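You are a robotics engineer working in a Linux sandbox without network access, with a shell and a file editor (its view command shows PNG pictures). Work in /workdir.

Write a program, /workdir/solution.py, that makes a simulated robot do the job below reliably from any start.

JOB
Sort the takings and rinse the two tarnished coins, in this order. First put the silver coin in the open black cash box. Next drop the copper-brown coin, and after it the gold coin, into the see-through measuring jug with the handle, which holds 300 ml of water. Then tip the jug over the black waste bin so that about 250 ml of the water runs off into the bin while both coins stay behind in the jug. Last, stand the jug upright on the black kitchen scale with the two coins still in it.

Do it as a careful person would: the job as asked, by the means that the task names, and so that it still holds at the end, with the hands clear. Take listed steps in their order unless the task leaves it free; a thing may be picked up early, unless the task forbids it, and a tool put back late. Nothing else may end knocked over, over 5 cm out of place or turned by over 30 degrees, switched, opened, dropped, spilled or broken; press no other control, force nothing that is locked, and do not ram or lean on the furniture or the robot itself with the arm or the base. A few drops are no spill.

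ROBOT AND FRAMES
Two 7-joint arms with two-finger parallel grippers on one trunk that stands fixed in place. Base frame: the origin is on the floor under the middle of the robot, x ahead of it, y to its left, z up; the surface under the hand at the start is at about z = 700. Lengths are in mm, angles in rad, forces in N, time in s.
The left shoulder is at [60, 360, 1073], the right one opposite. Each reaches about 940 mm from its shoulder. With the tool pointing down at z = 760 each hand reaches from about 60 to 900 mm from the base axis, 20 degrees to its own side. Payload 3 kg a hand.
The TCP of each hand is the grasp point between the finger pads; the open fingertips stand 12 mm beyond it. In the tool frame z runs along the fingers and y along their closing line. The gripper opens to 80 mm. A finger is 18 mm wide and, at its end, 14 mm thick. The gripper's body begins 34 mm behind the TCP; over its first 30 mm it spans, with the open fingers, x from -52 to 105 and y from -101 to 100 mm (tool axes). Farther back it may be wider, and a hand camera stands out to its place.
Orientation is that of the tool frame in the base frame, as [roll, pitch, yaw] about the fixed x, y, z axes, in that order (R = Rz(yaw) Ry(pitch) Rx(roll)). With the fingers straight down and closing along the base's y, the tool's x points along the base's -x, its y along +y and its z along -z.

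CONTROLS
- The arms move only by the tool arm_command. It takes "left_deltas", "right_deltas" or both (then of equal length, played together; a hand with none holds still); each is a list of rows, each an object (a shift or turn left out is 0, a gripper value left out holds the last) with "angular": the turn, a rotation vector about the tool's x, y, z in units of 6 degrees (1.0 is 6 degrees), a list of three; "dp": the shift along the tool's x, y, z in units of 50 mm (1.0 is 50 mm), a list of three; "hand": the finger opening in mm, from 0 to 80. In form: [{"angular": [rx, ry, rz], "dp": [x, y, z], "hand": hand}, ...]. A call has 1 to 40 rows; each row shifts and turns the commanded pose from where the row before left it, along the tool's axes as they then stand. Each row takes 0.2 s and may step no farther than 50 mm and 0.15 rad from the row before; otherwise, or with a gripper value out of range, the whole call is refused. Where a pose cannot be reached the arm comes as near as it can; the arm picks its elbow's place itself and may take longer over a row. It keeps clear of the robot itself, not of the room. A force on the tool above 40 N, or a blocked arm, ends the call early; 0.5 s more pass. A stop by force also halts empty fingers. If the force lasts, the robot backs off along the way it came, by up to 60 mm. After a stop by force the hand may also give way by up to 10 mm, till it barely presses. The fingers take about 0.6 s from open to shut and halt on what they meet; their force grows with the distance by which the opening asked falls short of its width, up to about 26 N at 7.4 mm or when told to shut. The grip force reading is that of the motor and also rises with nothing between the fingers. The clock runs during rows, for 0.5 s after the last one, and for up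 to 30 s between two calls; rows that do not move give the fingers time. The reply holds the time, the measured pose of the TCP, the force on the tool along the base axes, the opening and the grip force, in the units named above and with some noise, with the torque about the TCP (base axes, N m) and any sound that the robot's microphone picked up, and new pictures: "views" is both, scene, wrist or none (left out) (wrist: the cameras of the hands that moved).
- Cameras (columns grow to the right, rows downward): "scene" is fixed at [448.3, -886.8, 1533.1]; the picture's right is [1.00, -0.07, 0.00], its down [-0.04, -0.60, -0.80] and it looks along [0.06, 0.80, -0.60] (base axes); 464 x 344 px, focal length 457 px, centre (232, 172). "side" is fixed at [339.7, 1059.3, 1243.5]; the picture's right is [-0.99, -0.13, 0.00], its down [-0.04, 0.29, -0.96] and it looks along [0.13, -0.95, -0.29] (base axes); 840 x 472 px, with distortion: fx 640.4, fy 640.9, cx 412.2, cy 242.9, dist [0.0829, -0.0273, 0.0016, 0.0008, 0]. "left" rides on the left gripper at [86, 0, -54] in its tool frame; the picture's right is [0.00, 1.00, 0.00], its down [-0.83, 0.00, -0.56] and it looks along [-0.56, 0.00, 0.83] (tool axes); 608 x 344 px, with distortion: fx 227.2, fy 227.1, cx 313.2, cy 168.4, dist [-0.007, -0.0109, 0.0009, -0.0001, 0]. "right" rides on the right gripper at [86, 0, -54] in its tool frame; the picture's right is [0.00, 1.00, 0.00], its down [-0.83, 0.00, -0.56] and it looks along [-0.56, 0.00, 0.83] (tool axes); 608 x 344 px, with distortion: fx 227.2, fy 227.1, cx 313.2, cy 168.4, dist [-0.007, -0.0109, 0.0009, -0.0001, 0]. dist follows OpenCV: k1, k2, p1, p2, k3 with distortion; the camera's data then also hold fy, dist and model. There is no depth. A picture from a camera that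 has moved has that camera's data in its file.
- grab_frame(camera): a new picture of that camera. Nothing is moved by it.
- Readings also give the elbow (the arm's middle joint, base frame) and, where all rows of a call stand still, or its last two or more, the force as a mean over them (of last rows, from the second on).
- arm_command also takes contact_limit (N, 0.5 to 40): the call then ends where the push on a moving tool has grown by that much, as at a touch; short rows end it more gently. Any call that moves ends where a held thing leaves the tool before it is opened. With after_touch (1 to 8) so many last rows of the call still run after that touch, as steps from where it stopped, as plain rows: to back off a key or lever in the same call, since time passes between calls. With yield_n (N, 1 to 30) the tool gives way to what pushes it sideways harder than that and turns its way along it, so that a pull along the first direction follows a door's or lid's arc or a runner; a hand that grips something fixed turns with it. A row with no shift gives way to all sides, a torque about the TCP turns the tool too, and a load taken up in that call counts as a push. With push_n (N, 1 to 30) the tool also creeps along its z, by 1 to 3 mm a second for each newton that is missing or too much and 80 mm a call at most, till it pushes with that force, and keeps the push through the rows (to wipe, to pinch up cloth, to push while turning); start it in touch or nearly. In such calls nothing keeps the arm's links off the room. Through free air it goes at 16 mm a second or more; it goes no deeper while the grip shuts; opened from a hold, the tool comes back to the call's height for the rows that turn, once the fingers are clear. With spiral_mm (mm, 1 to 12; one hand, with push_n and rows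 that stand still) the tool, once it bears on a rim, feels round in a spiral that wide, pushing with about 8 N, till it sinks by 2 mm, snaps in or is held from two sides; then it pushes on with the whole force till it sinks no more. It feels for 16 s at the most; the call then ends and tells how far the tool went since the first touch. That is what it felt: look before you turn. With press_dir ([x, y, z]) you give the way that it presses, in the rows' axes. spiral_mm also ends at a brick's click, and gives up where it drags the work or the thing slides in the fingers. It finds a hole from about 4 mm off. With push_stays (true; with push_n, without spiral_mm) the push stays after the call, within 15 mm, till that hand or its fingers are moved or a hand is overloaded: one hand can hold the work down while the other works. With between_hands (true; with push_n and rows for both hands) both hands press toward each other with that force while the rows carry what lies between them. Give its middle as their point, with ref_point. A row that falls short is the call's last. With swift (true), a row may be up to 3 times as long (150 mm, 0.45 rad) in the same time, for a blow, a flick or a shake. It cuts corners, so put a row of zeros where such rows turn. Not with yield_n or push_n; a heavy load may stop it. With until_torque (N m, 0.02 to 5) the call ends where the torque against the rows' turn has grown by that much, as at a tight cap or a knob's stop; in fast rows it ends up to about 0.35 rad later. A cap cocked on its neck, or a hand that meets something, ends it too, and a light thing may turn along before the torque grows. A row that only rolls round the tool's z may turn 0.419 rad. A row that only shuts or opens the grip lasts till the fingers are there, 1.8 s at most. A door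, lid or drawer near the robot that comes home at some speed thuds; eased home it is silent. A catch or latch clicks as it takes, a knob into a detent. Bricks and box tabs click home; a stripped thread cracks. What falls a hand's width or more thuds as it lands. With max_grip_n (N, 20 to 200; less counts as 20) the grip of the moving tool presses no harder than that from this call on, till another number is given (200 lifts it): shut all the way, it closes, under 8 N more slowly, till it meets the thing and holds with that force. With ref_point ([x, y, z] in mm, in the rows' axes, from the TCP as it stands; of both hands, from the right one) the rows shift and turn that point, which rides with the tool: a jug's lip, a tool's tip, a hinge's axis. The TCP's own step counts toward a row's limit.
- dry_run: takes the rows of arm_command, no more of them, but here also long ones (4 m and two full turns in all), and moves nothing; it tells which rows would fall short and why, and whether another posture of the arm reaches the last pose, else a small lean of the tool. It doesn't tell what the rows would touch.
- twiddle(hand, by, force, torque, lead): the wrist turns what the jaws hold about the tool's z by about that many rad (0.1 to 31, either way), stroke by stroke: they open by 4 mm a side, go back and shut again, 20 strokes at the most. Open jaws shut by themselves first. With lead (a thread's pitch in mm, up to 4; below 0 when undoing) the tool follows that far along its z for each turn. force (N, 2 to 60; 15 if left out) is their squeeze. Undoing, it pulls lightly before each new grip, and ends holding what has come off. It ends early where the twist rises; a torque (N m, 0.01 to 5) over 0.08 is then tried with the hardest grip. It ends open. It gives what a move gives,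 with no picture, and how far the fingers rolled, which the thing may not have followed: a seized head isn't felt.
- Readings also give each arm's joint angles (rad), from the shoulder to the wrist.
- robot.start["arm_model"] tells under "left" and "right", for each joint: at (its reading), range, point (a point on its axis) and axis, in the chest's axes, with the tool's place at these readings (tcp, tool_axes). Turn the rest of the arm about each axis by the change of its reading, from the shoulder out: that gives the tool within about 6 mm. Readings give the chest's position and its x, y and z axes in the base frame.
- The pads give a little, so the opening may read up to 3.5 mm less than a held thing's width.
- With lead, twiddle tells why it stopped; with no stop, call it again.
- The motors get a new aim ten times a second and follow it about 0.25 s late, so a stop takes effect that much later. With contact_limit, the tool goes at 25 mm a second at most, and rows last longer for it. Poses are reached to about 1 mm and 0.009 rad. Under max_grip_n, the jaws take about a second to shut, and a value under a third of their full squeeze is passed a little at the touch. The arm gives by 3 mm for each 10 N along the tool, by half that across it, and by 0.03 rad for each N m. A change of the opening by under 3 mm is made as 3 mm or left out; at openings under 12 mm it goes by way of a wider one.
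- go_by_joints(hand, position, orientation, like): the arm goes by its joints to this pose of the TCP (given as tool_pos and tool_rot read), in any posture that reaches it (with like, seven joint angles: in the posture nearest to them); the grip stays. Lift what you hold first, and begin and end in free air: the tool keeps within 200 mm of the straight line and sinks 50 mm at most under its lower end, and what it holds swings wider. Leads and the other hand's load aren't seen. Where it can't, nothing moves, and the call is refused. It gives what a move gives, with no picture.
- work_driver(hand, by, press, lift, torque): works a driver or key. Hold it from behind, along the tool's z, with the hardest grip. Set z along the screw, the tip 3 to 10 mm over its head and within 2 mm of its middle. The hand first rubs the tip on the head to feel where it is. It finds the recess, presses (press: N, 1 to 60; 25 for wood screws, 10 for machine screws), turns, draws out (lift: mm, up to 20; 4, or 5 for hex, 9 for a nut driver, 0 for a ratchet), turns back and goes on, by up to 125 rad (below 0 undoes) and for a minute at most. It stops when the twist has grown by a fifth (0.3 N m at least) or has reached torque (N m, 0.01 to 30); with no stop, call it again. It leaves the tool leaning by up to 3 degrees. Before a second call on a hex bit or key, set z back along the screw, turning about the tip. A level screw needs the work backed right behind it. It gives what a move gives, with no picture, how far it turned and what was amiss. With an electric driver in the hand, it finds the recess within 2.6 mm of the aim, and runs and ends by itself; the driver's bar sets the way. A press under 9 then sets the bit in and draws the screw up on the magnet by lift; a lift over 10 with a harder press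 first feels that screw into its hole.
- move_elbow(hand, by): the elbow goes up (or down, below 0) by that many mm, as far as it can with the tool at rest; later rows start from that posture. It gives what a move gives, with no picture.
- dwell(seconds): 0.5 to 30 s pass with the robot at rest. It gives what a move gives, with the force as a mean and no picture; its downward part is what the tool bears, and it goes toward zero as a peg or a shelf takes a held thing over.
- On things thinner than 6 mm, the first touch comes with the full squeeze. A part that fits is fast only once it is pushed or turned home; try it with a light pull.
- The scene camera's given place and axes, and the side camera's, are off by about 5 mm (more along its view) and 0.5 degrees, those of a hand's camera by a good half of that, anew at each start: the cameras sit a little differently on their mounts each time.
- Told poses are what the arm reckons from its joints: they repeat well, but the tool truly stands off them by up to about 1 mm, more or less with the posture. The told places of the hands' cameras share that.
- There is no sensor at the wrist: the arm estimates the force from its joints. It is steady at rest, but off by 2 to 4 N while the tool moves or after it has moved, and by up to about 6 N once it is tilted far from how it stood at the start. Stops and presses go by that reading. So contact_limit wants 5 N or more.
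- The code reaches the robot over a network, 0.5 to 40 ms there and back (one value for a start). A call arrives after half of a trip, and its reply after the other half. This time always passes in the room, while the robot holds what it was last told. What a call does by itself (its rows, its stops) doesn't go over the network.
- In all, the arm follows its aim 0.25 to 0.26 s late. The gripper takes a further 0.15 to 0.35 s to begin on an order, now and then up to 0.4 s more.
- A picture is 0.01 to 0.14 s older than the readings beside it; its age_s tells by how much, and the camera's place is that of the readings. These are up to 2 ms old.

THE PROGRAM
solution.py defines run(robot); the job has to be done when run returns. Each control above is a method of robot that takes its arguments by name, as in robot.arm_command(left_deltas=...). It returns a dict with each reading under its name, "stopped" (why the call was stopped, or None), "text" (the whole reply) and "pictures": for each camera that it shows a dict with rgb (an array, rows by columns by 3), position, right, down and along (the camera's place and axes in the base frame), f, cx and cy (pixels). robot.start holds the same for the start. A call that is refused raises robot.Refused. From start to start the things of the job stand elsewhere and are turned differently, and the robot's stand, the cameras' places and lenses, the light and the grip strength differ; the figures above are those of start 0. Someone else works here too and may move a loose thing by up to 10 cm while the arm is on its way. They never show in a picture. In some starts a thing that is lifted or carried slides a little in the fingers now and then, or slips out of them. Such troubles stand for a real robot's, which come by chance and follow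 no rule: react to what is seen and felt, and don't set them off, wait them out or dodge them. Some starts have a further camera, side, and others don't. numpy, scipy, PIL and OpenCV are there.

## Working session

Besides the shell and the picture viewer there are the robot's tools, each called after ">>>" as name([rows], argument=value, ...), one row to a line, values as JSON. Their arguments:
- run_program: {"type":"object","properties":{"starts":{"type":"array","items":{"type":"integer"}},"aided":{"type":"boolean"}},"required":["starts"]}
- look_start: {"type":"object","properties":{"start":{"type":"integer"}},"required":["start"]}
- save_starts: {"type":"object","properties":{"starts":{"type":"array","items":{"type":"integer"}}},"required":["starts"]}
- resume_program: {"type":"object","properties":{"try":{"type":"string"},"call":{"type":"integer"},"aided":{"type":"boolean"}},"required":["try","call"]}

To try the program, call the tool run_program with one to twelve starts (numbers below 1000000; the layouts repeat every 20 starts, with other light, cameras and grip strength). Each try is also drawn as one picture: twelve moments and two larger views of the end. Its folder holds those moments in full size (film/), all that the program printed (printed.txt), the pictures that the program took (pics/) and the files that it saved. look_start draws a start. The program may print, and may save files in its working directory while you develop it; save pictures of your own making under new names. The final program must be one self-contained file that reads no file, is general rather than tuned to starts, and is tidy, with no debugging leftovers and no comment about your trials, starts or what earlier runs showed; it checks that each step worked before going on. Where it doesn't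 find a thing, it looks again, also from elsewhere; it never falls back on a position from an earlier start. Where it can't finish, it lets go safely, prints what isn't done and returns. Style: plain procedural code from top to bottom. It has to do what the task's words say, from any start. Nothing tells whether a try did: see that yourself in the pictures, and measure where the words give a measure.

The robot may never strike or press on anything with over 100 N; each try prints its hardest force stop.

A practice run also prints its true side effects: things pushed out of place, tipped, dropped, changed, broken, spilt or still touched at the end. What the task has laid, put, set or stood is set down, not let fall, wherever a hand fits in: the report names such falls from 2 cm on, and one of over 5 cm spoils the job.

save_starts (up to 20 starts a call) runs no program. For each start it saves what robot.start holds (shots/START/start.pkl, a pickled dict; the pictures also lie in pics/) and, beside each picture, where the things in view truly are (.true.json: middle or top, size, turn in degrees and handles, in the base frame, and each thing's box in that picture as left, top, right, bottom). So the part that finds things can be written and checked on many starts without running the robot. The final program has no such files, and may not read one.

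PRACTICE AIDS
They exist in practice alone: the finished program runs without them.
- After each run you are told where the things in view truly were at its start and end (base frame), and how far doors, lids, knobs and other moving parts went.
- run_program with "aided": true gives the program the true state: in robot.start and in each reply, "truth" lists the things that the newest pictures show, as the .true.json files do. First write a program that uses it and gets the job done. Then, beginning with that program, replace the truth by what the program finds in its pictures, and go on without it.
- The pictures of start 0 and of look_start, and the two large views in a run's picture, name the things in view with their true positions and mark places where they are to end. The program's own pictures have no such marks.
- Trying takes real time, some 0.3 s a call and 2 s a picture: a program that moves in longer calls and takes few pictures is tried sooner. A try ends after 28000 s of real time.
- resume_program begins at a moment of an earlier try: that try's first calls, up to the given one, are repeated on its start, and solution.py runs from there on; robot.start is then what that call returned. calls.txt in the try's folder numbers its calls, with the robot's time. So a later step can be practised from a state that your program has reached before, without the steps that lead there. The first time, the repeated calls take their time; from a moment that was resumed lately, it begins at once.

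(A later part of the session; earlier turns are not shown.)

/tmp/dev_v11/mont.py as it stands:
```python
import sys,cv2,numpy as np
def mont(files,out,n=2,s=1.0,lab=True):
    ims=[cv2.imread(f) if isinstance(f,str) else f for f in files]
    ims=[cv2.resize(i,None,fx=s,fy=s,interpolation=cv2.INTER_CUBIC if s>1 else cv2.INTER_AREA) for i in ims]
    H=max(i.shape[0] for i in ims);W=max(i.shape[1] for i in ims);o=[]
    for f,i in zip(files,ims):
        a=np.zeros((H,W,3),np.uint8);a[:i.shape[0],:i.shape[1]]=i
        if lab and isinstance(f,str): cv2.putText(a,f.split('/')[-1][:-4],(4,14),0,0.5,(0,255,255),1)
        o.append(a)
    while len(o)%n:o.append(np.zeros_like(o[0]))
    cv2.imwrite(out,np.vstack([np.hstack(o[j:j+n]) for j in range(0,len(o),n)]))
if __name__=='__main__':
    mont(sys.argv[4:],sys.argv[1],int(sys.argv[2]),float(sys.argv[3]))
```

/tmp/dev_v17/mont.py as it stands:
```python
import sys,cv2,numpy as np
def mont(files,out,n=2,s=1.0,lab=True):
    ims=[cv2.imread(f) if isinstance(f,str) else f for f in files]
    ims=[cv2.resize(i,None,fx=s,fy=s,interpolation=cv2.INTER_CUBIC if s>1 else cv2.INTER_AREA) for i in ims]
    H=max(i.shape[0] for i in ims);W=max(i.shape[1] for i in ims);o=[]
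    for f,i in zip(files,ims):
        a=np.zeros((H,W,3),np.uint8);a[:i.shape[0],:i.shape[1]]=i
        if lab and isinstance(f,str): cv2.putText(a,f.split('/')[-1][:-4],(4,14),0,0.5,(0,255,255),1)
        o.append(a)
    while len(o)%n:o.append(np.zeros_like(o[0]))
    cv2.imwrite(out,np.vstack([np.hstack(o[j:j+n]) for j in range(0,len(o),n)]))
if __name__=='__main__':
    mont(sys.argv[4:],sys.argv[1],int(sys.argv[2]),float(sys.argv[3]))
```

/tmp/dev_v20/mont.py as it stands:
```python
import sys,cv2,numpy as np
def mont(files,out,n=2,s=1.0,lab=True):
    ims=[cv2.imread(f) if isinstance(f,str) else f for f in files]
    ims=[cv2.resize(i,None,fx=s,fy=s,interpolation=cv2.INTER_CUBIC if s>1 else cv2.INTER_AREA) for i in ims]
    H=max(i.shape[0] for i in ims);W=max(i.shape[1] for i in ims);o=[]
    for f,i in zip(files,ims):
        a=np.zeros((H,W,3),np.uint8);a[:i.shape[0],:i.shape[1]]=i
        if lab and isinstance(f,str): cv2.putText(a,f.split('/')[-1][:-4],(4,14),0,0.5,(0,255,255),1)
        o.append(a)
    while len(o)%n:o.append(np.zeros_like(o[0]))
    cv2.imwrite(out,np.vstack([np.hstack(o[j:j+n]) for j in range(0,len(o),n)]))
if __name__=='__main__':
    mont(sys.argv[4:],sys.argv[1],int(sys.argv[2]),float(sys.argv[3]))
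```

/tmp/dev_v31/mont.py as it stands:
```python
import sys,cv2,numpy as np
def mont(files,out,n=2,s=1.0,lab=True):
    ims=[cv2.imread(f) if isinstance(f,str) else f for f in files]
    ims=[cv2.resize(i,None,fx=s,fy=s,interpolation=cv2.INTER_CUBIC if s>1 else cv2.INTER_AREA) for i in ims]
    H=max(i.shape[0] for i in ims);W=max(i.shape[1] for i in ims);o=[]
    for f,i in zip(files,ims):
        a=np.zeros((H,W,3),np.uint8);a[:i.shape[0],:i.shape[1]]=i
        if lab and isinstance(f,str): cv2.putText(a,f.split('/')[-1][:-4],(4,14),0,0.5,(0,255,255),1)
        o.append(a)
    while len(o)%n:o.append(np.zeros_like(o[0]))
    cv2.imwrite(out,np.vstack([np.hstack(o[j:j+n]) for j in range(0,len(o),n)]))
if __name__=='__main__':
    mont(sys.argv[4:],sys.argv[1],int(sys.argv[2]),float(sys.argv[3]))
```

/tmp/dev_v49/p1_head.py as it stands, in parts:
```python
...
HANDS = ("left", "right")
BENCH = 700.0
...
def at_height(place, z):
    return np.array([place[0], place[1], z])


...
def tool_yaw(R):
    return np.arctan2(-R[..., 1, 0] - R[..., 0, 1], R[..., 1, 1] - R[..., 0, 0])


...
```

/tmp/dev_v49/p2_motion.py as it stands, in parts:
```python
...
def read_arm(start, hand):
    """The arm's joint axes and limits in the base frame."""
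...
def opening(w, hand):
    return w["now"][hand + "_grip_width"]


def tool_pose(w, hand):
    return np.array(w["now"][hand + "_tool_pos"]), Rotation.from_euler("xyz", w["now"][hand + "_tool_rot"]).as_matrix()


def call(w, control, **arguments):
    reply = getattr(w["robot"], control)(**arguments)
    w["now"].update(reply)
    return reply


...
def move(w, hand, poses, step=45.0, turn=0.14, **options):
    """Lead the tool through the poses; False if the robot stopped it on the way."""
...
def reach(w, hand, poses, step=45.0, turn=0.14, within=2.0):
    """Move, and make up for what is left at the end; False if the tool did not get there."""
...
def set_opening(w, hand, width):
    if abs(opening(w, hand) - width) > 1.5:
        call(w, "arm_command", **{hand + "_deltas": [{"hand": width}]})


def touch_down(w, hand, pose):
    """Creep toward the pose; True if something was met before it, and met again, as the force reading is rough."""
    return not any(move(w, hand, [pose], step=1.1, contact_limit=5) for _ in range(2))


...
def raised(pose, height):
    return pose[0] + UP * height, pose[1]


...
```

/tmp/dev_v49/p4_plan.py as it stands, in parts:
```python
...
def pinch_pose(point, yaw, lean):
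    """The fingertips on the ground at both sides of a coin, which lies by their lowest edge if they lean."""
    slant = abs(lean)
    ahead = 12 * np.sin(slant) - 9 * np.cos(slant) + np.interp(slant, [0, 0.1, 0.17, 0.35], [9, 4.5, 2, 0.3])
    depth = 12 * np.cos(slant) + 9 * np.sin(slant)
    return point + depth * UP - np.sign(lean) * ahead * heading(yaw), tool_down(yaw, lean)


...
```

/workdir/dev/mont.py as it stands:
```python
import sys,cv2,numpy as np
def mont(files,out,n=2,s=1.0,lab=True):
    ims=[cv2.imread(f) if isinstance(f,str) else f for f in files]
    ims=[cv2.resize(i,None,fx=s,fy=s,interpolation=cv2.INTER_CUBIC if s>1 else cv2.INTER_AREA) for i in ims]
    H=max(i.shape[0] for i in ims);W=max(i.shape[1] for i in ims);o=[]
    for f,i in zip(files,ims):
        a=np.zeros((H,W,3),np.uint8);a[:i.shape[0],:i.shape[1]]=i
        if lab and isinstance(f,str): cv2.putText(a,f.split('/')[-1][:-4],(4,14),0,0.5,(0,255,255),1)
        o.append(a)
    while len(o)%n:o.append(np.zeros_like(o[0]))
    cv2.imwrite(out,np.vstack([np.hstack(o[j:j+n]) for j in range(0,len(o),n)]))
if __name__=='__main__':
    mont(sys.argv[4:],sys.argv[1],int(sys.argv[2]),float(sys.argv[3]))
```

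View /workdir/v/fin.png

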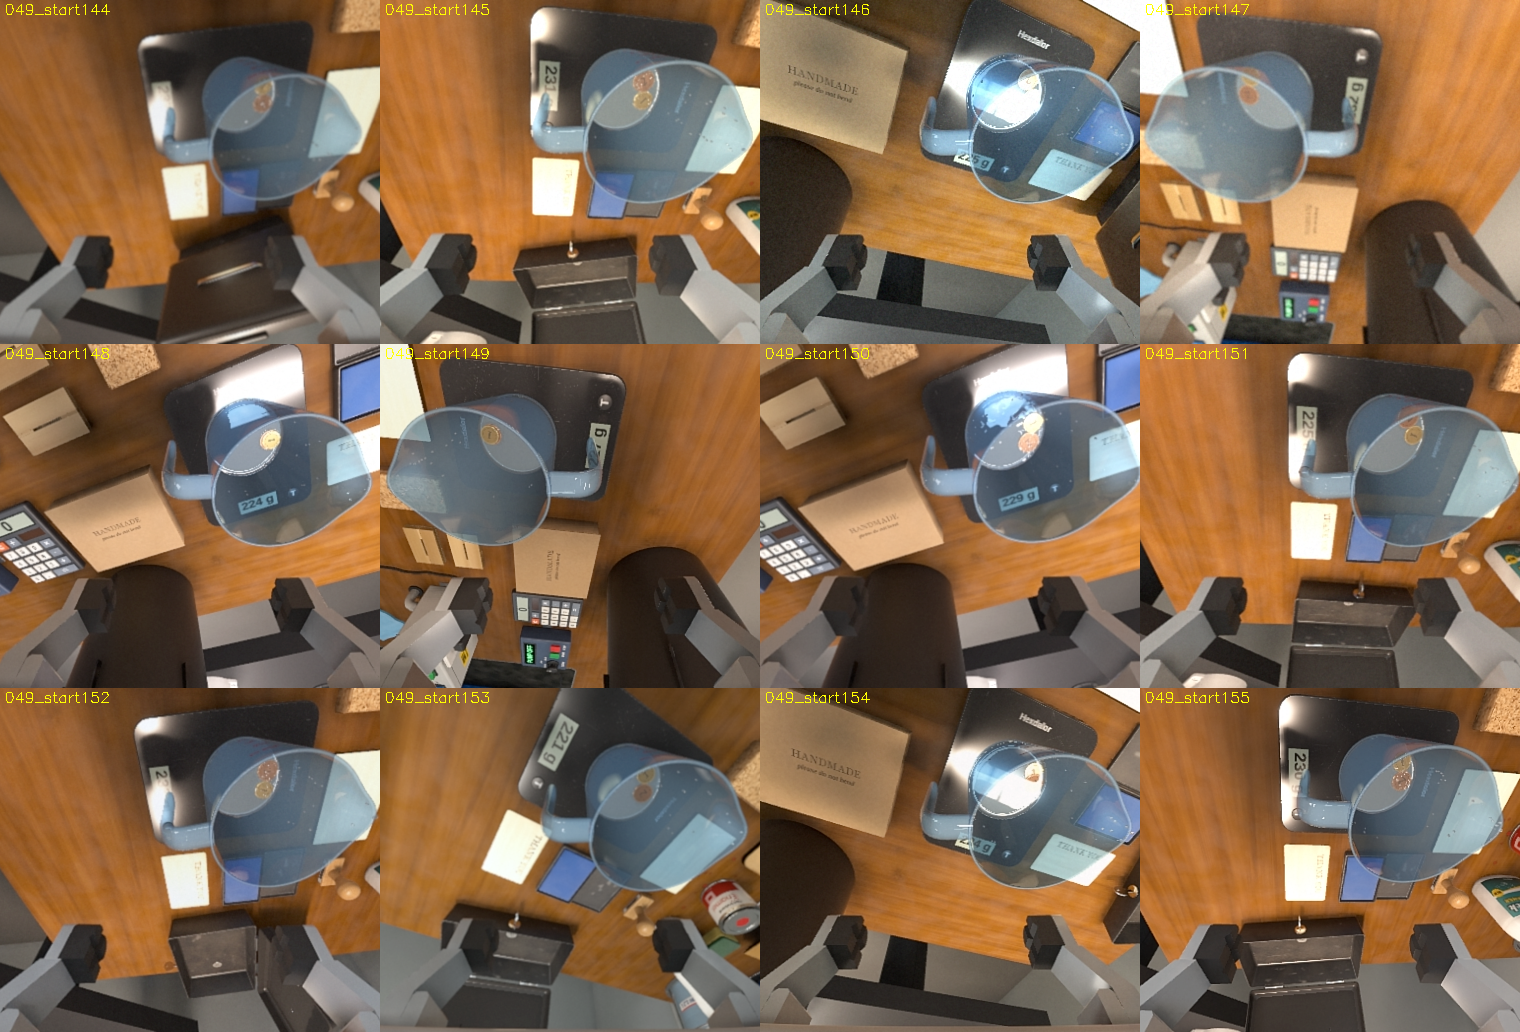

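View /workdir/runs/049_start147/film.png

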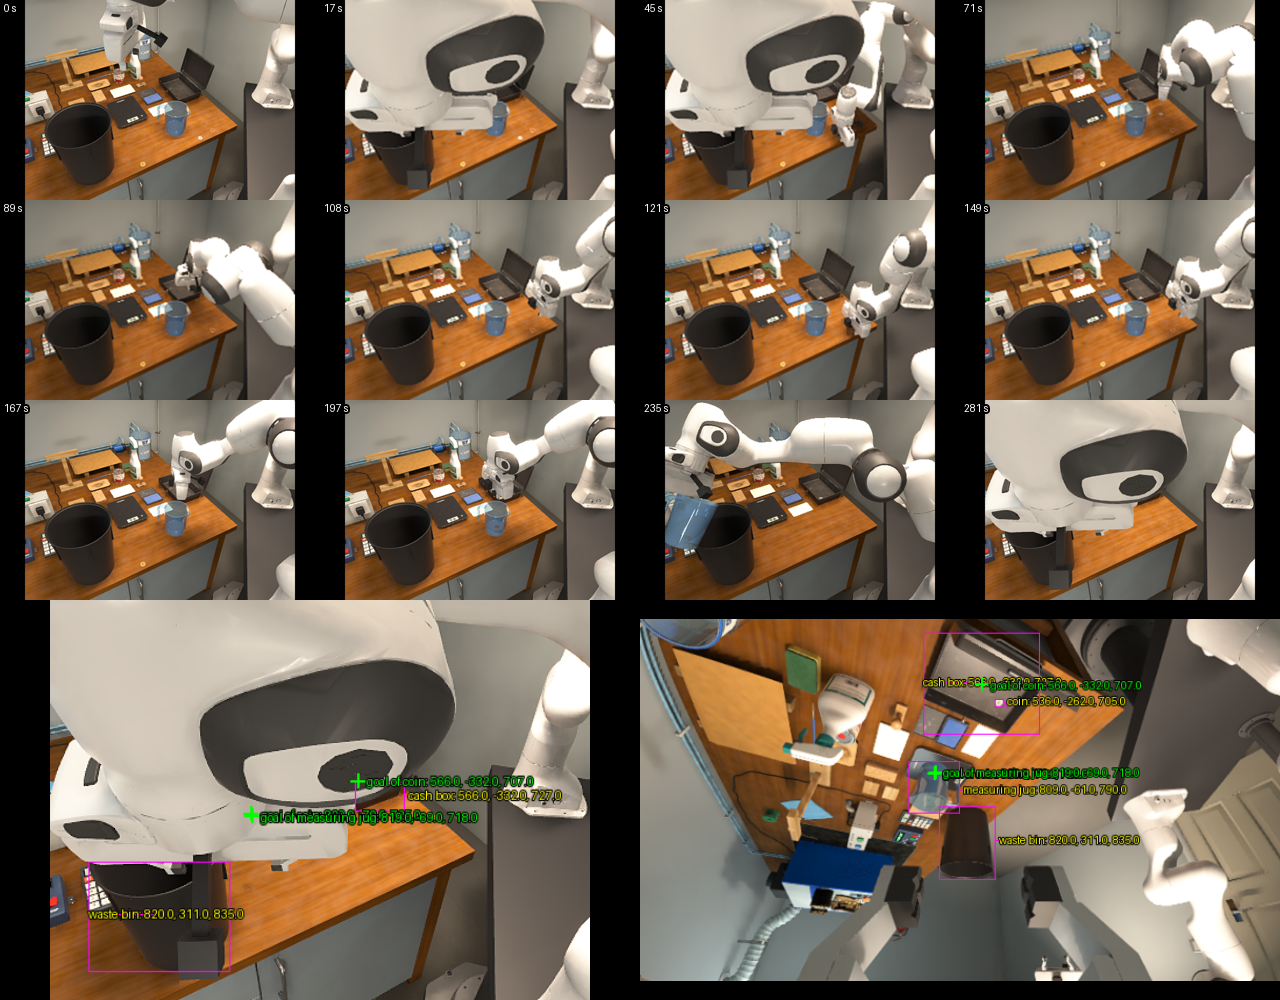

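```bash
cd /workdir/runs; sed -n 58,116p 049_start147/calls.txt | paste - - - -; ls 049_start147/pics | grep png | tr '\n' ' '; echo; cat 041_start141/trace.txt 2>/dev/null | sed 's/ q \[[^]]*\]//' | cut -c1-260 | head -20; cat 043_start141/printed.txt | cut -c1-500
```

```text
58 99.0 s arm_command	59 99.0 s grab_frame	60 101.2 s arm_command	61 102.7 s move_elbow
62 108.4 s arm_command	63 108.4 s grab_frame	64 108.5 s grab_frame	65 108.5 s grab_frame
66 109.8 s arm_command	67 109.8 s grab_frame	68 111.8 s arm_command	69 111.9 s grab_frame
70 113.8 s arm_command	71 114.6 s arm_command	72 115.3 s arm_command	73 117.5 s arm_command
74 118.8 s arm_command	75 120.0 s arm_command	76 121.3 s arm_command	77 123.2 s arm_command
78 129.8 s arm_command	79 129.8 s grab_frame	80 129.9 s grab_frame	81 129.9 s grab_frame
82 131.3 s arm_command	83 131.3 s grab_frame	84 133.5 s arm_command	85 133.5 s grab_frame
86 135.3 s arm_command	87 137.7 s arm_command	88 138.8 s arm_command	89 139.9 s arm_command
90 140.8 s arm_command	91 142.7 s arm_command	92 148.8 s arm_command	93 148.9 s grab_frame
94 148.9 s grab_frame	95 149.0 s grab_frame	96 150.2 s arm_command	97 150.3 s grab_frame
98 152.4 s arm_command	99 152.4 s grab_frame	100 154.2 s arm_command	101 154.9 s arm_command
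102 155.7 s arm_command	103 158.0 s arm_command	104 159.3 s arm_command	105 160.9 s arm_command
106 162.2 s arm_command	107 163.5 s arm_command	108 166.9 s arm_command	109 166.9 s grab_frame
110 167.0 s grab_frame	111 167.0 s grab_frame	112 169.3 s arm_command	113 171.2 s arm_command
114 172.3 s arm_command	115 173.4 s dwell	116 175.3 s arm_command	
000_left.png 000_right.png 000_scene.png 000_side.png 001_scene.png 002_left.png 003_right.png 007_left.png 009_left.png 013_right.png 016_right.png 020_scene.png 021_left.png 022_right.png 024_right.png 026_right.png 041_right.png 047_scene.png 048_left.png 049_right.png 051_left.png 053_left.png 064_scene.png 065_left.png 066_right.png 073_left.png 079_scene.png 080_left.png 081_right.png 083_left.png 085_left.png 098_scene.png 099_left.png 100_right.png 102_left.png 104_left.png 114_scene.png 115_left.png 116_right.png 118_left.png 120_left.png 132_scene.png 133_left.png 134_right.png 140_left.png 144_scene.png 145_left.png 146_right.png 148_left.png 150_left.png 159_scene.png 160_left.png 161_right.png 165_left.png 167_left.png 172_left.png 174_left.png 181_left.png 183_left.png 184_scene.png 185_right.png 188_scene.png 189_right.png 190_left.png 192_left.png 196_left.png 198_left.png 204_left.png 205_scene.png 206_left.png 207_right.png 214_left.png 
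[('right_tool_pos', [403.3, 26.8, 714.8]), ('right_tool_rot', [-3.141, 0.096, -2.885]), ('right_ft_force', [-0.6, 1.8, -1.9]), ('right_grip_width', 42.0), ('right_grasp_force', 0.0)] stopped in row 7 (right hand): the force on the tool changed by as much as was asked; the commanded pose now lies on the row's line, as far along as the tool got
[('right_tool_pos', [404.4, 26.7, 713.0]), ('right_tool_rot', [-3.141, 0.096, -2.885]), ('right_ft_force', [-0.3, 0.4, -0.7]), ('right_grip_width', 42.0), ('right_grasp_force', 0.1)] stopped in row 5 (right hand): the force on the tool changed by as much as was asked; the commanded pose now lies on the row's line, as far along as the tool got
[('right_tool_pos', [404.4, 26.7, 713.0]), ('right_tool_rot', [-3.141, 0.096, -2.885]), ('right_ft_force', [-0.2, 0.3, -0.9]), ('right_grip_width', 42.0), ('right_grasp_force', 0.1)] stopped in row 3 (right hand): the force on the tool changed by as much as was asked; the commanded pose now lies on the row's line, as far along as the tool got
[('right_tool_pos', [404.3, 26.7, 713.0]), ('right_tool_rot', [-3.141, 0.096, -2.885]), ('right_ft_force', [-0.1, 0.5, -1.0]), ('right_grip_width', 42.0), ('right_grasp_force', 0.1)] stopped in row 3 (right hand): the force on the tool changed by as much as was asked; the commanded pose now lies on the row's line, as far along as the tool got
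[('right_tool_pos', [404.3, 26.7, 713.0]), ('right_tool_rot', [-3.141, 0.096, -2.885]), ('right_ft_force', [-0.7, 1.4, -1.2]), ('right_grip_width', 19.8), ('right_grasp_force', 31.0)] None
[('right_tool_pos', [402.9, 26.6, 727.7]), ('right_tool_rot', [-3.141, 0.096, -2.885]), ('right_ft_force', [-0.8, 0.9, -0.5]), ('right_grip_width', 19.8), ('right_grasp_force', 31.1)] None
```

```bash
cd /workdir; cat > solution.py <<'EOF'
def run(robot):
    def show(r):
        print([(k, r[k]) for k in r if k.startswith("right_") and k.split("_", 1)[1] in ("tool_pos", "tool_rot", "ft_force", "moment", "grip_width", "grasp_force", "joint angles")], r["stopped"])
        t = r.get("truth") or []
        t = t["things"] if isinstance(t, dict) else t
        print([(x["centre"], x.get("tilt")) for x in t if x["name"] == "coin"])
    show(robot.start)
    show(robot.grab_frame(camera="right"))
    show(robot.arm_command(right_deltas=[{"hand": 0}], views="wrist"))
EOF
```

```text
(no output)
```

>>> resume_program(try="049_start147", call=74, aided=true)

```text
start 147: the program ran to its end; ended at 120 s after 2 calls; force stops 0; side effects: none; picture: runs/050_start147/film.png
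truly, at the start (base frame, mm): coin middle [378.0, 18.0, 701.0], turned -135.0 degrees; cash box middle [566.0, -332.0, 726.0], turned 135.0 degrees; coin middle [324.0, -52.0, 701.0], turned -156.0 degrees; measuring jug middle [528.0, -8.0, 772.0], turned -9.0 degrees; coin middle [605.0, 244.0, 701.0], turned -135.0 degrees; waste bin middle [820.0, 311.0, 835.0], turned -135.0 degrees; kitchen scale pan top [819.0, -69.0, 718.0], turned -135.0 degrees
truly, at the end (base frame, mm): coin middle [536.0, -262.0, 705.0], turned 27.0 degrees; cash box middle [566.0, -332.0, 727.0], turned 135.0 degrees; coin middle [324.0, -52.0, 701.0], turned -156.0 degrees; measuring jug middle [528.0, -8.0, 772.0], turned -9.0 degrees; coin middle [605.0, 244.0, 701.0], turned -135.0 degrees; waste bin middle [820.0, 311.0, 835.0], turned -135.0 degrees; kitchen scale pan top [819.0, -69.0, 718.0], turned -135.0 degrees; plywood card middle [629.0, -134.0, 701.0], turned -135.0 degrees; cash box key middle [640.0, -258.0, 732.0], turned to 0.0 degrees (shut 0.0, open 90.0); kitchen scale tare button middle [706.0, -35.0, 719.0], slid to -0.0 (shut 0.0, open 2.0); cupboard door middle [478.0, 104.0, 376.0], turned to 0.0 degrees (shut 0.0, open 110.0); cash box lid middle [474.0, -424.0, 834.0], turned to 105.0 degrees (shut 0.0, open 105.0); ink pad middle [725.0, -230.0, 708.0], turned -135.0 degrees
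truly, parts that move: cash box lid turns from 0 (shut) to 105 (open) degrees: 105 at the start, 105 to 105 on the way, 105 at the end; glass cleaner trigger turns from 0 (shut) to 20 (open) degrees: -0 at the start, -0 to -0 on the way, -0 at the end; kitchen scale tare button slides from 0 (shut) to 2 (open) mm: -0 at the start, -0 to -0 on the way, -0 at the end; cash box key turns from 0 (shut) to 90 (open) degrees: 0 at the start, 0 to 0 on the way, 0 at the end; cupboard door turns from 0 (shut) to 110 (open) degrees: 0 at the start, 0 to 0 on the way, 0 at the end
[('right_tool_pos', [519.0, -561.2, 1279.5]), ('right_tool_rot', [-3.136, 0.353, -1.888]), ('right_ft_force', [-1.1, -0.7, 2.2]), ('right_moment', [0.11, -0.23, -0.32]), ('right_grip_width', 42.2), ('right_grasp_force', 0.1), ('right_joint angles', [-0.159, -0.143, -0.361, 1.707, 0.297, 1.632, -1.758])] stopped in row 4 (left hand): the force on the tool changed by as much as was asked; the commanded pose now lies on the row's line, as far along as the tool got
[([536.0, -262.0, 705.0], 0), ([324.0, -52.0, 701.0], 0), ([605.0, 244.0, 701.0], 0)]
[] None
[([536.0, -262.0, 705.0], 0), ([324.0, -52.0, 701.0], 0), ([605.0, 244.0, 701.0], 0)]
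[('right_tool_pos', [519.0, -561.3, 1279.5]), ('right_tool_rot', [-3.136, 0.353, -1.888]), ('right_ft_force', [-1.0, -0.9, 2.1]), ('right_moment', [0.13, -0.21, -0.32]), ('right_grip_width', 0.0), ('right_grasp_force', 30.4), ('right_joint angles', [-0.159, -0.143, -0.361, 1.707, 0.297, 1.632, -1.758])] None
[([536.0, -262.0, 705.0], 0), ([324.0, -52.0, 701.0], 0), ([605.0, 244.0, 701.0], 0)]
```

```bash
cd /workdir; cp /tmp/final_v49.py solution.py; ls runs/050_start147/pics
```

```text
094_right.json
094_right.png
095_right.json
095_right.png
```

```bash
cd /workdir; cat > solution.py <<'EOF'
def run(robot):
    def show(r):
        print([(k, r[k]) for k in r if k.startswith("left_") and k.split("_", 1)[1] in ("tool_pos", "tool_rot", "ft_force", "moment", "grip_width", "grasp_force", "joint angles")], r["stopped"])
        t = r.get("truth") or []
        t = t["things"] if isinstance(t, dict) else t
        print([(x["centre"], x.get("tilt")) for x in t if x["name"] == "coin"])
    show(robot.start)
    robot.grab_frame(camera="left")
    robot.grab_frame(camera="right")
    show(robot.arm_command(left_deltas=[{"hand": 0}], views="wrist"))
EOF
```

```text
(no output)
```

>>> resume_program(try="049_start147", call=74, aided=true)

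```text
start 147: the program ran to its end; ended at 121 s after 3 calls; force stops 0; side effects: coin is still touched; picture: runs/051_start147/film.png
truly, at the start (base frame, mm): coin middle [378.0, 18.0, 701.0], turned -135.0 degrees; cash box middle [566.0, -332.0, 726.0], turned 135.0 degrees; coin middle [324.0, -52.0, 701.0], turned -156.0 degrees; measuring jug middle [528.0, -8.0, 772.0], turned -9.0 degrees; coin middle [605.0, 244.0, 701.0], turned -135.0 degrees; waste bin middle [820.0, 311.0, 835.0], turned -135.0 degrees; kitchen scale pan top [819.0, -69.0, 718.0], turned -135.0 degrees
truly, at the end (base frame, mm): coin middle [536.0, -262.0, 705.0], turned 27.0 degrees; cash box middle [566.0, -332.0, 727.0], turned 135.0 degrees; coin middle [323.0, -52.0, 701.0], turned -155.0 degrees; measuring jug middle [528.0, -8.0, 772.0], turned -9.0 degrees; coin middle [605.0, 244.0, 701.0], turned -135.0 degrees; waste bin middle [820.0, 311.0, 835.0], turned -135.0 degrees; kitchen scale pan top [819.0, -69.0, 718.0], turned -135.0 degrees; plywood card middle [629.0, -134.0, 701.0], turned -135.0 degrees; kitchen scale tare button middle [706.0, -35.0, 719.0], slid to -0.0 (shut 0.0, open 2.0); cupboard door middle [478.0, 104.0, 376.0], turned to 0.0 degrees (shut 0.0, open 110.0); cash box lid middle [474.0, -424.0, 834.0], turned to 105.0 degrees (shut 0.0, open 105.0); ink pad middle [725.0, -230.0, 708.0], turned -135.0 degrees
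truly, parts that move: kitchen scale tare button slides from 0 (shut) to 2 (open) mm: -0 at the start, -0 to -0 on the way, -0 at the end; cupboard door turns from 0 (shut) to 110 (open) degrees: 0 at the start, 0 to 0 on the way, 0 at the end; cash box lid turns from 0 (shut) to 105 (open) degrees: 105 at the start, 105 to 105 on the way, 105 at the end
[('left_tool_pos', [323.7, -50.7, 712.1]), ('left_tool_rot', [-3.14, 0.0, -2.491]), ('left_ft_force', [2.4, -0.6, 0.4]), ('left_moment', [0.22, 0.37, 0.07]), ('left_grip_width', 41.8), ('left_grasp_force', 0.1), ('left_joint angles', [1.147, 0.627, -0.094, 2.335, 0.298, 0.188, 1.429])] stopped in row 4 (left hand): the force on the tool changed by as much as was asked; the commanded pose now lies on the row's line, as far along as the tool got
[([536.0, -262.0, 705.0], 0), ([324.0, -52.0, 701.0], 0), ([605.0, 244.0, 701.0], 0)]
[('left_tool_pos', [323.6, -50.7, 712.1]), ('left_tool_rot', [-3.14, 0.0, -2.489]), ('left_ft_force', [2.4, -0.4, -0.1]), ('left_moment', [0.21, 0.38, 0.07]), ('left_grip_width', 24.1), ('left_grasp_force', 40.2), ('left_joint angles', [1.147, 0.625, -0.094, 2.335, 0.298, 0.188, 1.429])] None
[([536.0, -262.0, 705.0], 0), ([323.0, -52.0, 701.0], 0), ([605.0, 244.0, 701.0], 0)]
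```

```bash
cd /workdir; cp /tmp/final_v49.py solution.py; ls runs/051_start147/pics; cd dev; python3 - <<'EOF'
import cv2,glob,numpy as np
from mont import mont
fs=['/workdir/runs/049_start147/pics/083_left.png','/workdir/runs/049_start147/pics/085_left.png']+sorted(glob.glob('/workdir/runs/051_start147/pics/*left.png'))
mont([cv2.imread(f) for f in fs],'/workdir/v/a.png',2)
EOF
```

```text
095_left.json
095_left.png
096_right.json
096_right.png
097_left.json
097_left.png
```

View /workdir/v/a.png

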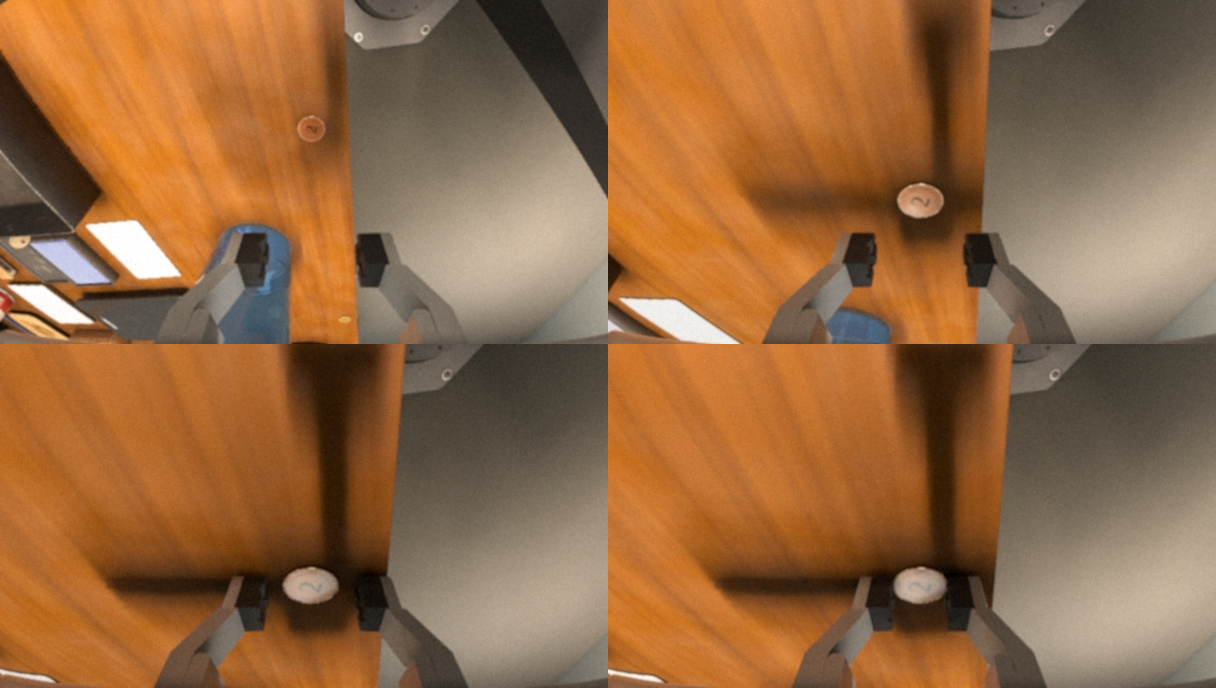

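```bash
cd /workdir; cat > solution.py <<'EOF'
def run(robot):
    def show(r):
        print([(k, r[k]) for k in r if k.startswith("left_") and k.split("_", 1)[1] in ("tool_pos", "tool_rot", "ft_force", "moment", "grip_width", "grasp_force")], r["stopped"])
        t = r.get("truth") or []
        t = t["things"] if isinstance(t, dict) else t
        print([(x["centre"], x.get("tilt")) for x in t if x["name"] == "coin"])
    show(robot.start)
    print(robot.start["text"][:700])
    show(robot.dwell(seconds=1))
    robot.grab_frame(camera="left")
EOF
```

```text
(no output)
```

>>> resume_program(try="049_start147", call=75, aided=true)

```text
start 147: the program ran to its end; ended at 122 s after 2 calls; force stops 1, the hardest at 40 N; side effects: none; picture: runs/052_start147/film.png
truly, at the start (base frame, mm): coin middle [378.0, 18.0, 701.0], turned -135.0 degrees; cash box middle [566.0, -332.0, 726.0], turned 135.0 degrees; coin middle [324.0, -52.0, 701.0], turned -156.0 degrees; measuring jug middle [528.0, -8.0, 772.0], turned -9.0 degrees; coin middle [605.0, 244.0, 701.0], turned -135.0 degrees; waste bin middle [820.0, 311.0, 835.0], turned -135.0 degrees; kitchen scale pan top [819.0, -69.0, 718.0], turned -135.0 degrees
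truly, at the end (base frame, mm): coin middle [536.0, -262.0, 705.0], turned 27.0 degrees; cash box middle [566.0, -332.0, 727.0], turned 135.0 degrees; coin middle [324.0, -53.0, 701.0], turned -155.0 degrees; measuring jug middle [528.0, -8.0, 772.0], turned -9.0 degrees; coin middle [605.0, 244.0, 701.0], turned -135.0 degrees; waste bin middle [820.0, 311.0, 835.0], turned -135.0 degrees; kitchen scale pan top [819.0, -69.0, 718.0], turned -135.0 degrees; plywood card middle [629.0, -134.0, 701.0], turned -135.0 degrees; kitchen scale tare button middle [706.0, -35.0, 719.0], slid to -0.0 (shut 0.0, open 2.0); cupboard door middle [478.0, 104.0, 376.0], turned to 0.0 degrees (shut 0.0, open 110.0); cash box lid middle [474.0, -424.0, 834.0], turned to 105.0 degrees (shut 0.0, open 105.0); ink pad middle [725.0, -230.0, 708.0], turned -135.0 degrees
truly, parts that move: kitchen scale tare button slides from 0 (shut) to 2 (open) mm: -0 at the start, -0 to -0 on the way, -0 at the end; cupboard door turns from 0 (shut) to 110 (open) degrees: 0 at the start, 0 to 0 on the way, 0 at the end; cash box lid turns from 0 (shut) to 105 (open) degrees: 105 at the start, 105 to 105 on the way, 105 at the end
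[('left_tool_pos', [323.4, -50.3, 714.3]), ('left_tool_rot', [-3.138, 0.0, -2.491]), ('left_ft_force', [1.3, 0.0, 0.1]), ('left_moment', [0.25, 0.18, 0.07]), ('left_grip_width', 0.0), ('left_grasp_force', 29.4)] stopped in row 1 (left hand): the force on the tool passed its limit at 40 N (the readings are from after the stop); the commanded pose is now the measured one
[([536.0, -262.0, 705.0], 0), ([324.0, -52.0, 701.0], 0), ([605.0, 244.0, 701.0], 0)]
time_s: 120.0
left_tool_pos: [323.4, -50.3, 714.3]
left_tool_rot: [-3.138, 0.0, -2.491]
left_ft_force: [1.3, 0.0, 0.1]
left_mean force: [1.45, 0.22, 3.04]
left_moment: [0.25, 0.18, 0.07]
left_grip_width: 0.0
left_grasp_force: 29.4
left_joint angles: [1.148, 0.62, -0.096, 2.34, 0.297, 0.19, 1.429]
left_elbow: [170.0, 135.0, 1283.2]
right_tool_pos: [519.0, -561.2, 1279.4]
right_tool_rot: [-3.135, 0.353, -1.888]
right_ft_force: [-1.1, -0.7, 2.4]
right_mean force: [-1.15, -0.79, 2.23]
right_moment: [0.17, -0.18, -0.26]
right_grip_width: 42.2
right_grasp_force: 0.0
right_joint angles: [-0.159, -0.143, -0.361, 1.707, 0.297, 1.632, -1.758]
right_elbow: [85.9, -394.0, 1396.9]
left joints allow a tur
[('left_tool_pos', [323.5, -50.6, 714.3]), ('left_tool_rot', [-3.138, 0.0, -2.491]), ('left_ft_force', [1.3, -0.2, -0.4]), ('left_moment', [0.23, 0.17, 0.09]), ('left_grip_width', 0.0), ('left_grasp_force', 28.7)] None
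[([536.0, -262.0, 705.0], 0), ([324.0, -53.0, 701.0], 0), ([605.0, 244.0, 701.0], 0)]
```

```bash
cd /workdir; cp /tmp/final_v49.py solution.py; ls runs/052_start147/pics
```

```text
097_left.json
097_left.png
```

```bash
cd /workdir/dev; cat > x_close.py <<'EOF'


def run(robot):
    w = {"robot": robot, "now": dict(robot.start), "arm": {hand: read_arm(robot.start, hand) for hand in HANDS}}
    hand, width = HAND, WIDTH
    rng = np.random.default_rng(1)
    yaw = tool_yaw(tool_pose(w, hand)[1])
    def coin():
        t = robot.grab_frame(camera=hand)["truth"]; t = t["things"] if isinstance(t, dict) else t
        c = [x for x in t if x["name"] == "coin" and abs(max(x["size"][:2]) - width) < 0.6]
        return np.array([*c[0]["centre"][:2], BENCH]) if c else None
    c = coin(); res = {}
    for i in range(CYCLES):
        for lean in LEANS:
          for var in VARS:
            pose = pinch_pose(c + [*rng.uniform(-1.5, 1.5, 2), 0], yaw, lean)
            reach(w, hand, [raised(pose, 7)], step=8, within=0.7)
            touch_down(w, hand, raised(pose, -7)); z = tool_pose(w, hand)[0][2] - pose[0][2]
            def grip(v, **o): return call(w, "arm_command", **{hand + "_deltas": [{"hand": v}]}, **o)["stopped"]
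            if var == "A": s = grip(0)
            if var == "B": s = grip(width - 3) or grip(0)
            if var == "C": s = grip(0, max_grip_n=20); grip(0, max_grip_n=200)
            if var == "D": s = grip(width + 4) or grip(0)
            if var == "E": s = grip(width + 4) or grip(width - 3) or grip(0)
            o = opening(w, hand); f = w["now"][hand + "_grasp_force"]
            res.setdefault((var, lean), []).append("%.1f/%.1f%s" % (z, o, "!" if s else ""))
            if o > 5: c = at_height(c + (tool_pose(w, hand)[0] - c) @ tool_pose(w, hand)[1][:, 1] * tool_pose(w, hand)[1][:, 1], BENCH)
            set_opening(w, hand, 42)
            if o < 5 or var == VARS[-1]:
                c2 = coin()
                if c2 is None or abs(c2[0] - c[0]) > 25: print("coin went", c2); break
                c = c2
          else: continue
          break
    for k, v in sorted(res.items()): print(k, " ".join(v))
    print("grip force", f)
EOF
mk(){ cat p1_head.py p2_motion.py p4_plan.py > ../solution.py; echo "$1" >> ../solution.py; cat x_close.py >> ../solution.py; python3 -m py_compile ../solution.py; }
mk 'HAND, WIDTH, CYCLES, LEANS, VARS = "left", 26, 12, (0,), "ABCD"'
```

```text
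(no output)
```

>>> resume_program(try="049_start147", call=74, aided=true)

```text
start 147: the program ran to its end; ended at 517 s after 325 calls; force stops 0; side effects: none; picture: runs/053_start147/film.png
truly, at the start (base frame, mm): coin middle [378.0, 18.0, 701.0], turned -135.0 degrees; cash box middle [566.0, -332.0, 726.0], turned 135.0 degrees; coin middle [324.0, -52.0, 701.0], turned -156.0 degrees; measuring jug middle [528.0, -8.0, 772.0], turned -9.0 degrees; coin middle [605.0, 244.0, 701.0], turned -135.0 degrees; waste bin middle [820.0, 311.0, 835.0], turned -135.0 degrees; kitchen scale pan top [819.0, -69.0, 718.0], turned -135.0 degrees
truly, at the end (base frame, mm): coin middle [536.0, -262.0, 705.0], turned 27.0 degrees; cash box middle [566.0, -332.0, 727.0], turned 135.0 degrees; coin middle [332.0, -63.0, 701.0], turned -154.0 degrees; measuring jug middle [528.0, -8.0, 772.0], turned -9.0 degrees; coin middle [605.0, 244.0, 701.0], turned -135.0 degrees; waste bin middle [820.0, 311.0, 835.0], turned -135.0 degrees; kitchen scale pan top [819.0, -69.0, 718.0], turned -135.0 degrees; plywood card middle [629.0, -134.0, 701.0], turned -135.0 degrees; kitchen scale tare button middle [706.0, -35.0, 719.0], slid to -0.0 (shut 0.0, open 2.0); cupboard door middle [478.0, 104.0, 376.0], turned to 0.0 degrees (shut 0.0, open 110.0); cash box lid middle [474.0, -424.0, 834.0], turned to 105.0 degrees (shut 0.0, open 105.0); ink pad middle [725.0, -230.0, 708.0], turned -135.0 degrees
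truly, parts that move: kitchen scale tare button slides from 0 (shut) to 2 (open) mm: -0 at the start, -0 to -0 on the way, -0 at the end; cupboard door turns from 0 (shut) to 110 (open) degrees: 0 at the start, 0 to 0 on the way, 0 at the end; cash box lid turns from 0 (shut) to 105 (open) degrees: 105 at the start, 105 to 105 on the way, 105 at the end
('A', 0) -0.1/24.1 0.2/24.1 0.0/24.1 -0.2/24.1 0.4/24.1 -0.2/24.1 0.1/24.1 0.1/24.1 -0.1/24.1 0.1/24.1 0.1/24.1 0.2/24.1
('B', 0) 0.2/24.1 0.2/24.1 0.1/24.1 0.0/24.1 0.0/24.1 0.0/24.1 0.0/24.1 0.1/24.1 0.1/24.1 0.1/24.1 -0.1/24.1 0.1/24.1
('C', 0) 0.0/24.1 0.2/24.1 -0.1/24.1 0.0/24.1 0.1/24.1 -0.2/24.1 0.0/24.1 0.0/24.1 0.1/24.1 0.1/24.1 -0.1/24.1 0.0/24.1
('D', 0) 0.2/24.1 0.2/24.1 0.1/24.1 0.1/24.1 0.1/24.1 0.1/24.1 0.2/24.1 0.0/24.1 0.2/24.1 0.1/24.1 0.2/24.1 0.2/24.1
grip force 40.9
```

```bash
cd /workdir; cat > solution.py <<'EOF'
def run(robot):
    def show(r):
        print([(k, r[k]) for k in r if k.startswith("left_") and k.split("_", 1)[1] in ("tool_pos", "tool_rot", "ft_force", "moment", "grip_width", "grasp_force")], r["stopped"])
        t = r.get("truth") or []
        t = t["things"] if isinstance(t, dict) else t
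        print([(x["centre"], x.get("tilt")) for x in t if x["name"] == "coin"])
    show(robot.start)
    show(robot.arm_command(left_deltas=[{"hand": 0}]))
EOF
```

```text
(no output)
```

>>> resume_program(try="049_start147", call=74, aided=true)

```text
start 147: the program ran to its end; ended at 120 s after 1 calls; force stops 1, the hardest at 40 N; side effects: none; picture: runs/054_start147/film.png
truly, at the start (base frame, mm): coin middle [378.0, 18.0, 701.0], turned -135.0 degrees; cash box middle [566.0, -332.0, 726.0], turned 135.0 degrees; coin middle [324.0, -52.0, 701.0], turned -156.0 degrees; measuring jug middle [528.0, -8.0, 772.0], turned -9.0 degrees; coin middle [605.0, 244.0, 701.0], turned -135.0 degrees; waste bin middle [820.0, 311.0, 835.0], turned -135.0 degrees; kitchen scale pan top [819.0, -69.0, 718.0], turned -135.0 degrees
truly, at the end (base frame, mm): coin middle [536.0, -262.0, 705.0], turned 27.0 degrees; cash box middle [566.0, -332.0, 727.0], turned 135.0 degrees; coin middle [324.0, -52.0, 701.0], turned -155.0 degrees; measuring jug middle [528.0, -8.0, 772.0], turned -9.0 degrees; coin middle [605.0, 244.0, 701.0], turned -135.0 degrees; waste bin middle [820.0, 311.0, 835.0], turned -135.0 degrees; kitchen scale pan top [819.0, -69.0, 718.0], turned -135.0 degrees; plywood card middle [629.0, -134.0, 701.0], turned -135.0 degrees; kitchen scale tare button middle [706.0, -35.0, 719.0], slid to -0.0 (shut 0.0, open 2.0); cupboard door middle [478.0, 104.0, 376.0], turned to 0.0 degrees (shut 0.0, open 110.0); cash box lid middle [474.0, -424.0, 834.0], turned to 105.0 degrees (shut 0.0, open 105.0); ink pad middle [725.0, -230.0, 708.0], turned -135.0 degrees
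truly, parts that move: kitchen scale tare button slides from 0 (shut) to 2 (open) mm: -0 at the start, -0 to -0 on the way, -0 at the end; cupboard door turns from 0 (shut) to 110 (open) degrees: 0 at the start, 0 to 0 on the way, 0 at the end; cash box lid turns from 0 (shut) to 105 (open) degrees: 105 at the start, 105 to 105 on the way, 105 at the end
[('left_tool_pos', [323.7, -50.7, 712.1]), ('left_tool_rot', [-3.14, 0.0, -2.491]), ('left_ft_force', [2.4, -0.6, 0.4]), ('left_moment', [0.22, 0.37, 0.07]), ('left_grip_width', 41.8), ('left_grasp_force', 0.1)] stopped in row 4 (left hand): the force on the tool changed by as much as was asked; the commanded pose now lies on the row's line, as far along as the tool got
[([536.0, -262.0, 705.0], 0), ([324.0, -52.0, 701.0], 0), ([605.0, 244.0, 701.0], 0)]
[('left_tool_pos', [323.4, -50.5, 714.3]), ('left_tool_rot', [-3.138, 0.0, -2.491]), ('left_ft_force', [1.3, 0.0, 0.1]), ('left_moment', [0.25, 0.18, 0.07]), ('left_grip_width', 0.0), ('left_grasp_force', 29.8)] stopped in row 1 (left hand): the force on the tool passed its limit at 40 N (the readings are from after the stop); the commanded pose is now the measured one
[([536.0, -262.0, 705.0], 0), ([324.0, -52.0, 701.0], 0), ([605.0, 244.0, 701.0], 0)]
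```

>>> resume_program(try="049_start147", call=88, aided=true)

```text
start 147: the program ran to its end; ended at 140 s after 1 calls; force stops 1, the hardest at 40 N; side effects: coin is still touched; picture: runs/055_start147/film.png
truly, at the start (base frame, mm): coin middle [378.0, 18.0, 701.0], turned -135.0 degrees; cash box middle [566.0, -332.0, 726.0], turned 135.0 degrees; coin middle [324.0, -52.0, 701.0], turned -156.0 degrees; measuring jug middle [528.0, -8.0, 772.0], turned -9.0 degrees; coin middle [605.0, 244.0, 701.0], turned -135.0 degrees; waste bin middle [820.0, 311.0, 835.0], turned -135.0 degrees; kitchen scale pan top [819.0, -69.0, 718.0], turned -135.0 degrees
truly, at the end (base frame, mm): coin middle [536.0, -262.0, 705.0], turned 27.0 degrees; cash box middle [566.0, -332.0, 727.0], turned 135.0 degrees; coin middle [321.0, -49.0, 701.0], turned -154.0 degrees; measuring jug middle [528.0, -8.0, 772.0], turned -9.0 degrees; coin middle [605.0, 244.0, 701.0], turned -135.0 degrees; waste bin middle [820.0, 311.0, 835.0], turned -135.0 degrees; kitchen scale pan top [819.0, -69.0, 718.0], turned -135.0 degrees; plywood card middle [629.0, -134.0, 701.0], turned -135.0 degrees; kitchen scale tare button middle [706.0, -35.0, 719.0], slid to -0.0 (shut 0.0, open 2.0); cupboard door middle [478.0, 104.0, 376.0], turned to 0.0 degrees (shut 0.0, open 110.0); cash box lid middle [474.0, -424.0, 834.0], turned to 105.0 degrees (shut 0.0, open 105.0); ink pad middle [725.0, -230.0, 708.0], turned -135.0 degrees
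truly, parts that move: kitchen scale tare button slides from 0 (shut) to 2 (open) mm: -0 at the start, -0 to -0 on the way, -0 at the end; cupboard door turns from 0 (shut) to 110 (open) degrees: 0 at the start, 0 to 0 on the way, 0 at the end; cash box lid turns from 0 (shut) to 105 (open) degrees: 105 at the start, 105 to 105 on the way, 105 at the end
[('left_tool_pos', [320.3, -48.1, 712.1]), ('left_tool_rot', [-3.14, -0.002, 0.654]), ('left_ft_force', [2.5, 0.6, -0.9]), ('left_moment', [0.11, 0.29, 0.03]), ('left_grip_width', 42.2), ('left_grasp_force', 0.1)] stopped in row 3 (left hand): the force on the tool changed by as much as was asked; the commanded pose now lies on the row's line, as far along as the tool got
[([536.0, -262.0, 705.0], 0), ([323.0, -51.0, 701.0], 0), ([605.0, 244.0, 701.0], 0)]
[('left_tool_pos', [320.7, -47.9, 712.2]), ('left_tool_rot', [3.138, 0.0, 0.653]), ('left_ft_force', [3.0, -0.1, -0.2]), ('left_moment', [0.19, 0.32, -0.02]), ('left_grip_width', 24.1), ('left_grasp_force', 40.2)] None
[([536.0, -262.0, 705.0], 0), ([321.0, -49.0, 701.0], 0), ([605.0, 244.0, 701.0], 0)]
```

```bash
cd /workdir/dev; python3 - <<'EOF'
s=open('x_close.py').read()
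s=s.replace("rng.uniform(-1.5, 1.5, 2)","rng.uniform(-2.5, 2.5, 2)")
s=s.replace("""            touch_down(w, hand, raised(pose, -7)); z =""","""            touch_down(w, hand, raised(pose, -7))
            if LIFT: move(w, hand, [raised(tool_pose(w, hand), LIFT)])
            z =""").replace("reach(w, hand, [raised(pose, 7)], step=8, within=0.7)","move(w, hand, [raised(pose, 3)], step=8)")
s=s.replace("""    for k, v in sorted(res.items()): print(k, " ".join(v))""","""    for k, v in sorted(res.items()): print(k, len(v), "z %.1f" % np.mean([float(x.split("/")[0]) for x in v]), [x for x in v if "!" in x or float(x.split("/")[1]) < width - 4])""")
s=s.replace("""            if o < 5 or var == VARS[-1]:""","""            if o < 5 or var == VARS[-1] and i % 3 == 0:""")
s=s.replace("""c2 is None or abs(c2[0] - c[0]) > 25""","""c2 is None""")
open('x_close.py','w').write(s)
EOF
mk(){ cat p1_head.py p2_motion.py p4_plan.py > ../solution.py; echo "$1" >> ../solution.py; cat x_close.py >> ../solution.py; python3 -m py_compile ../solution.py; }
mk 'HAND, WIDTH, CYCLES, LEANS, VARS, LIFT = "left", 26, 30, (0,), "ABCD", 0.7'
```

```text
(no output)
```

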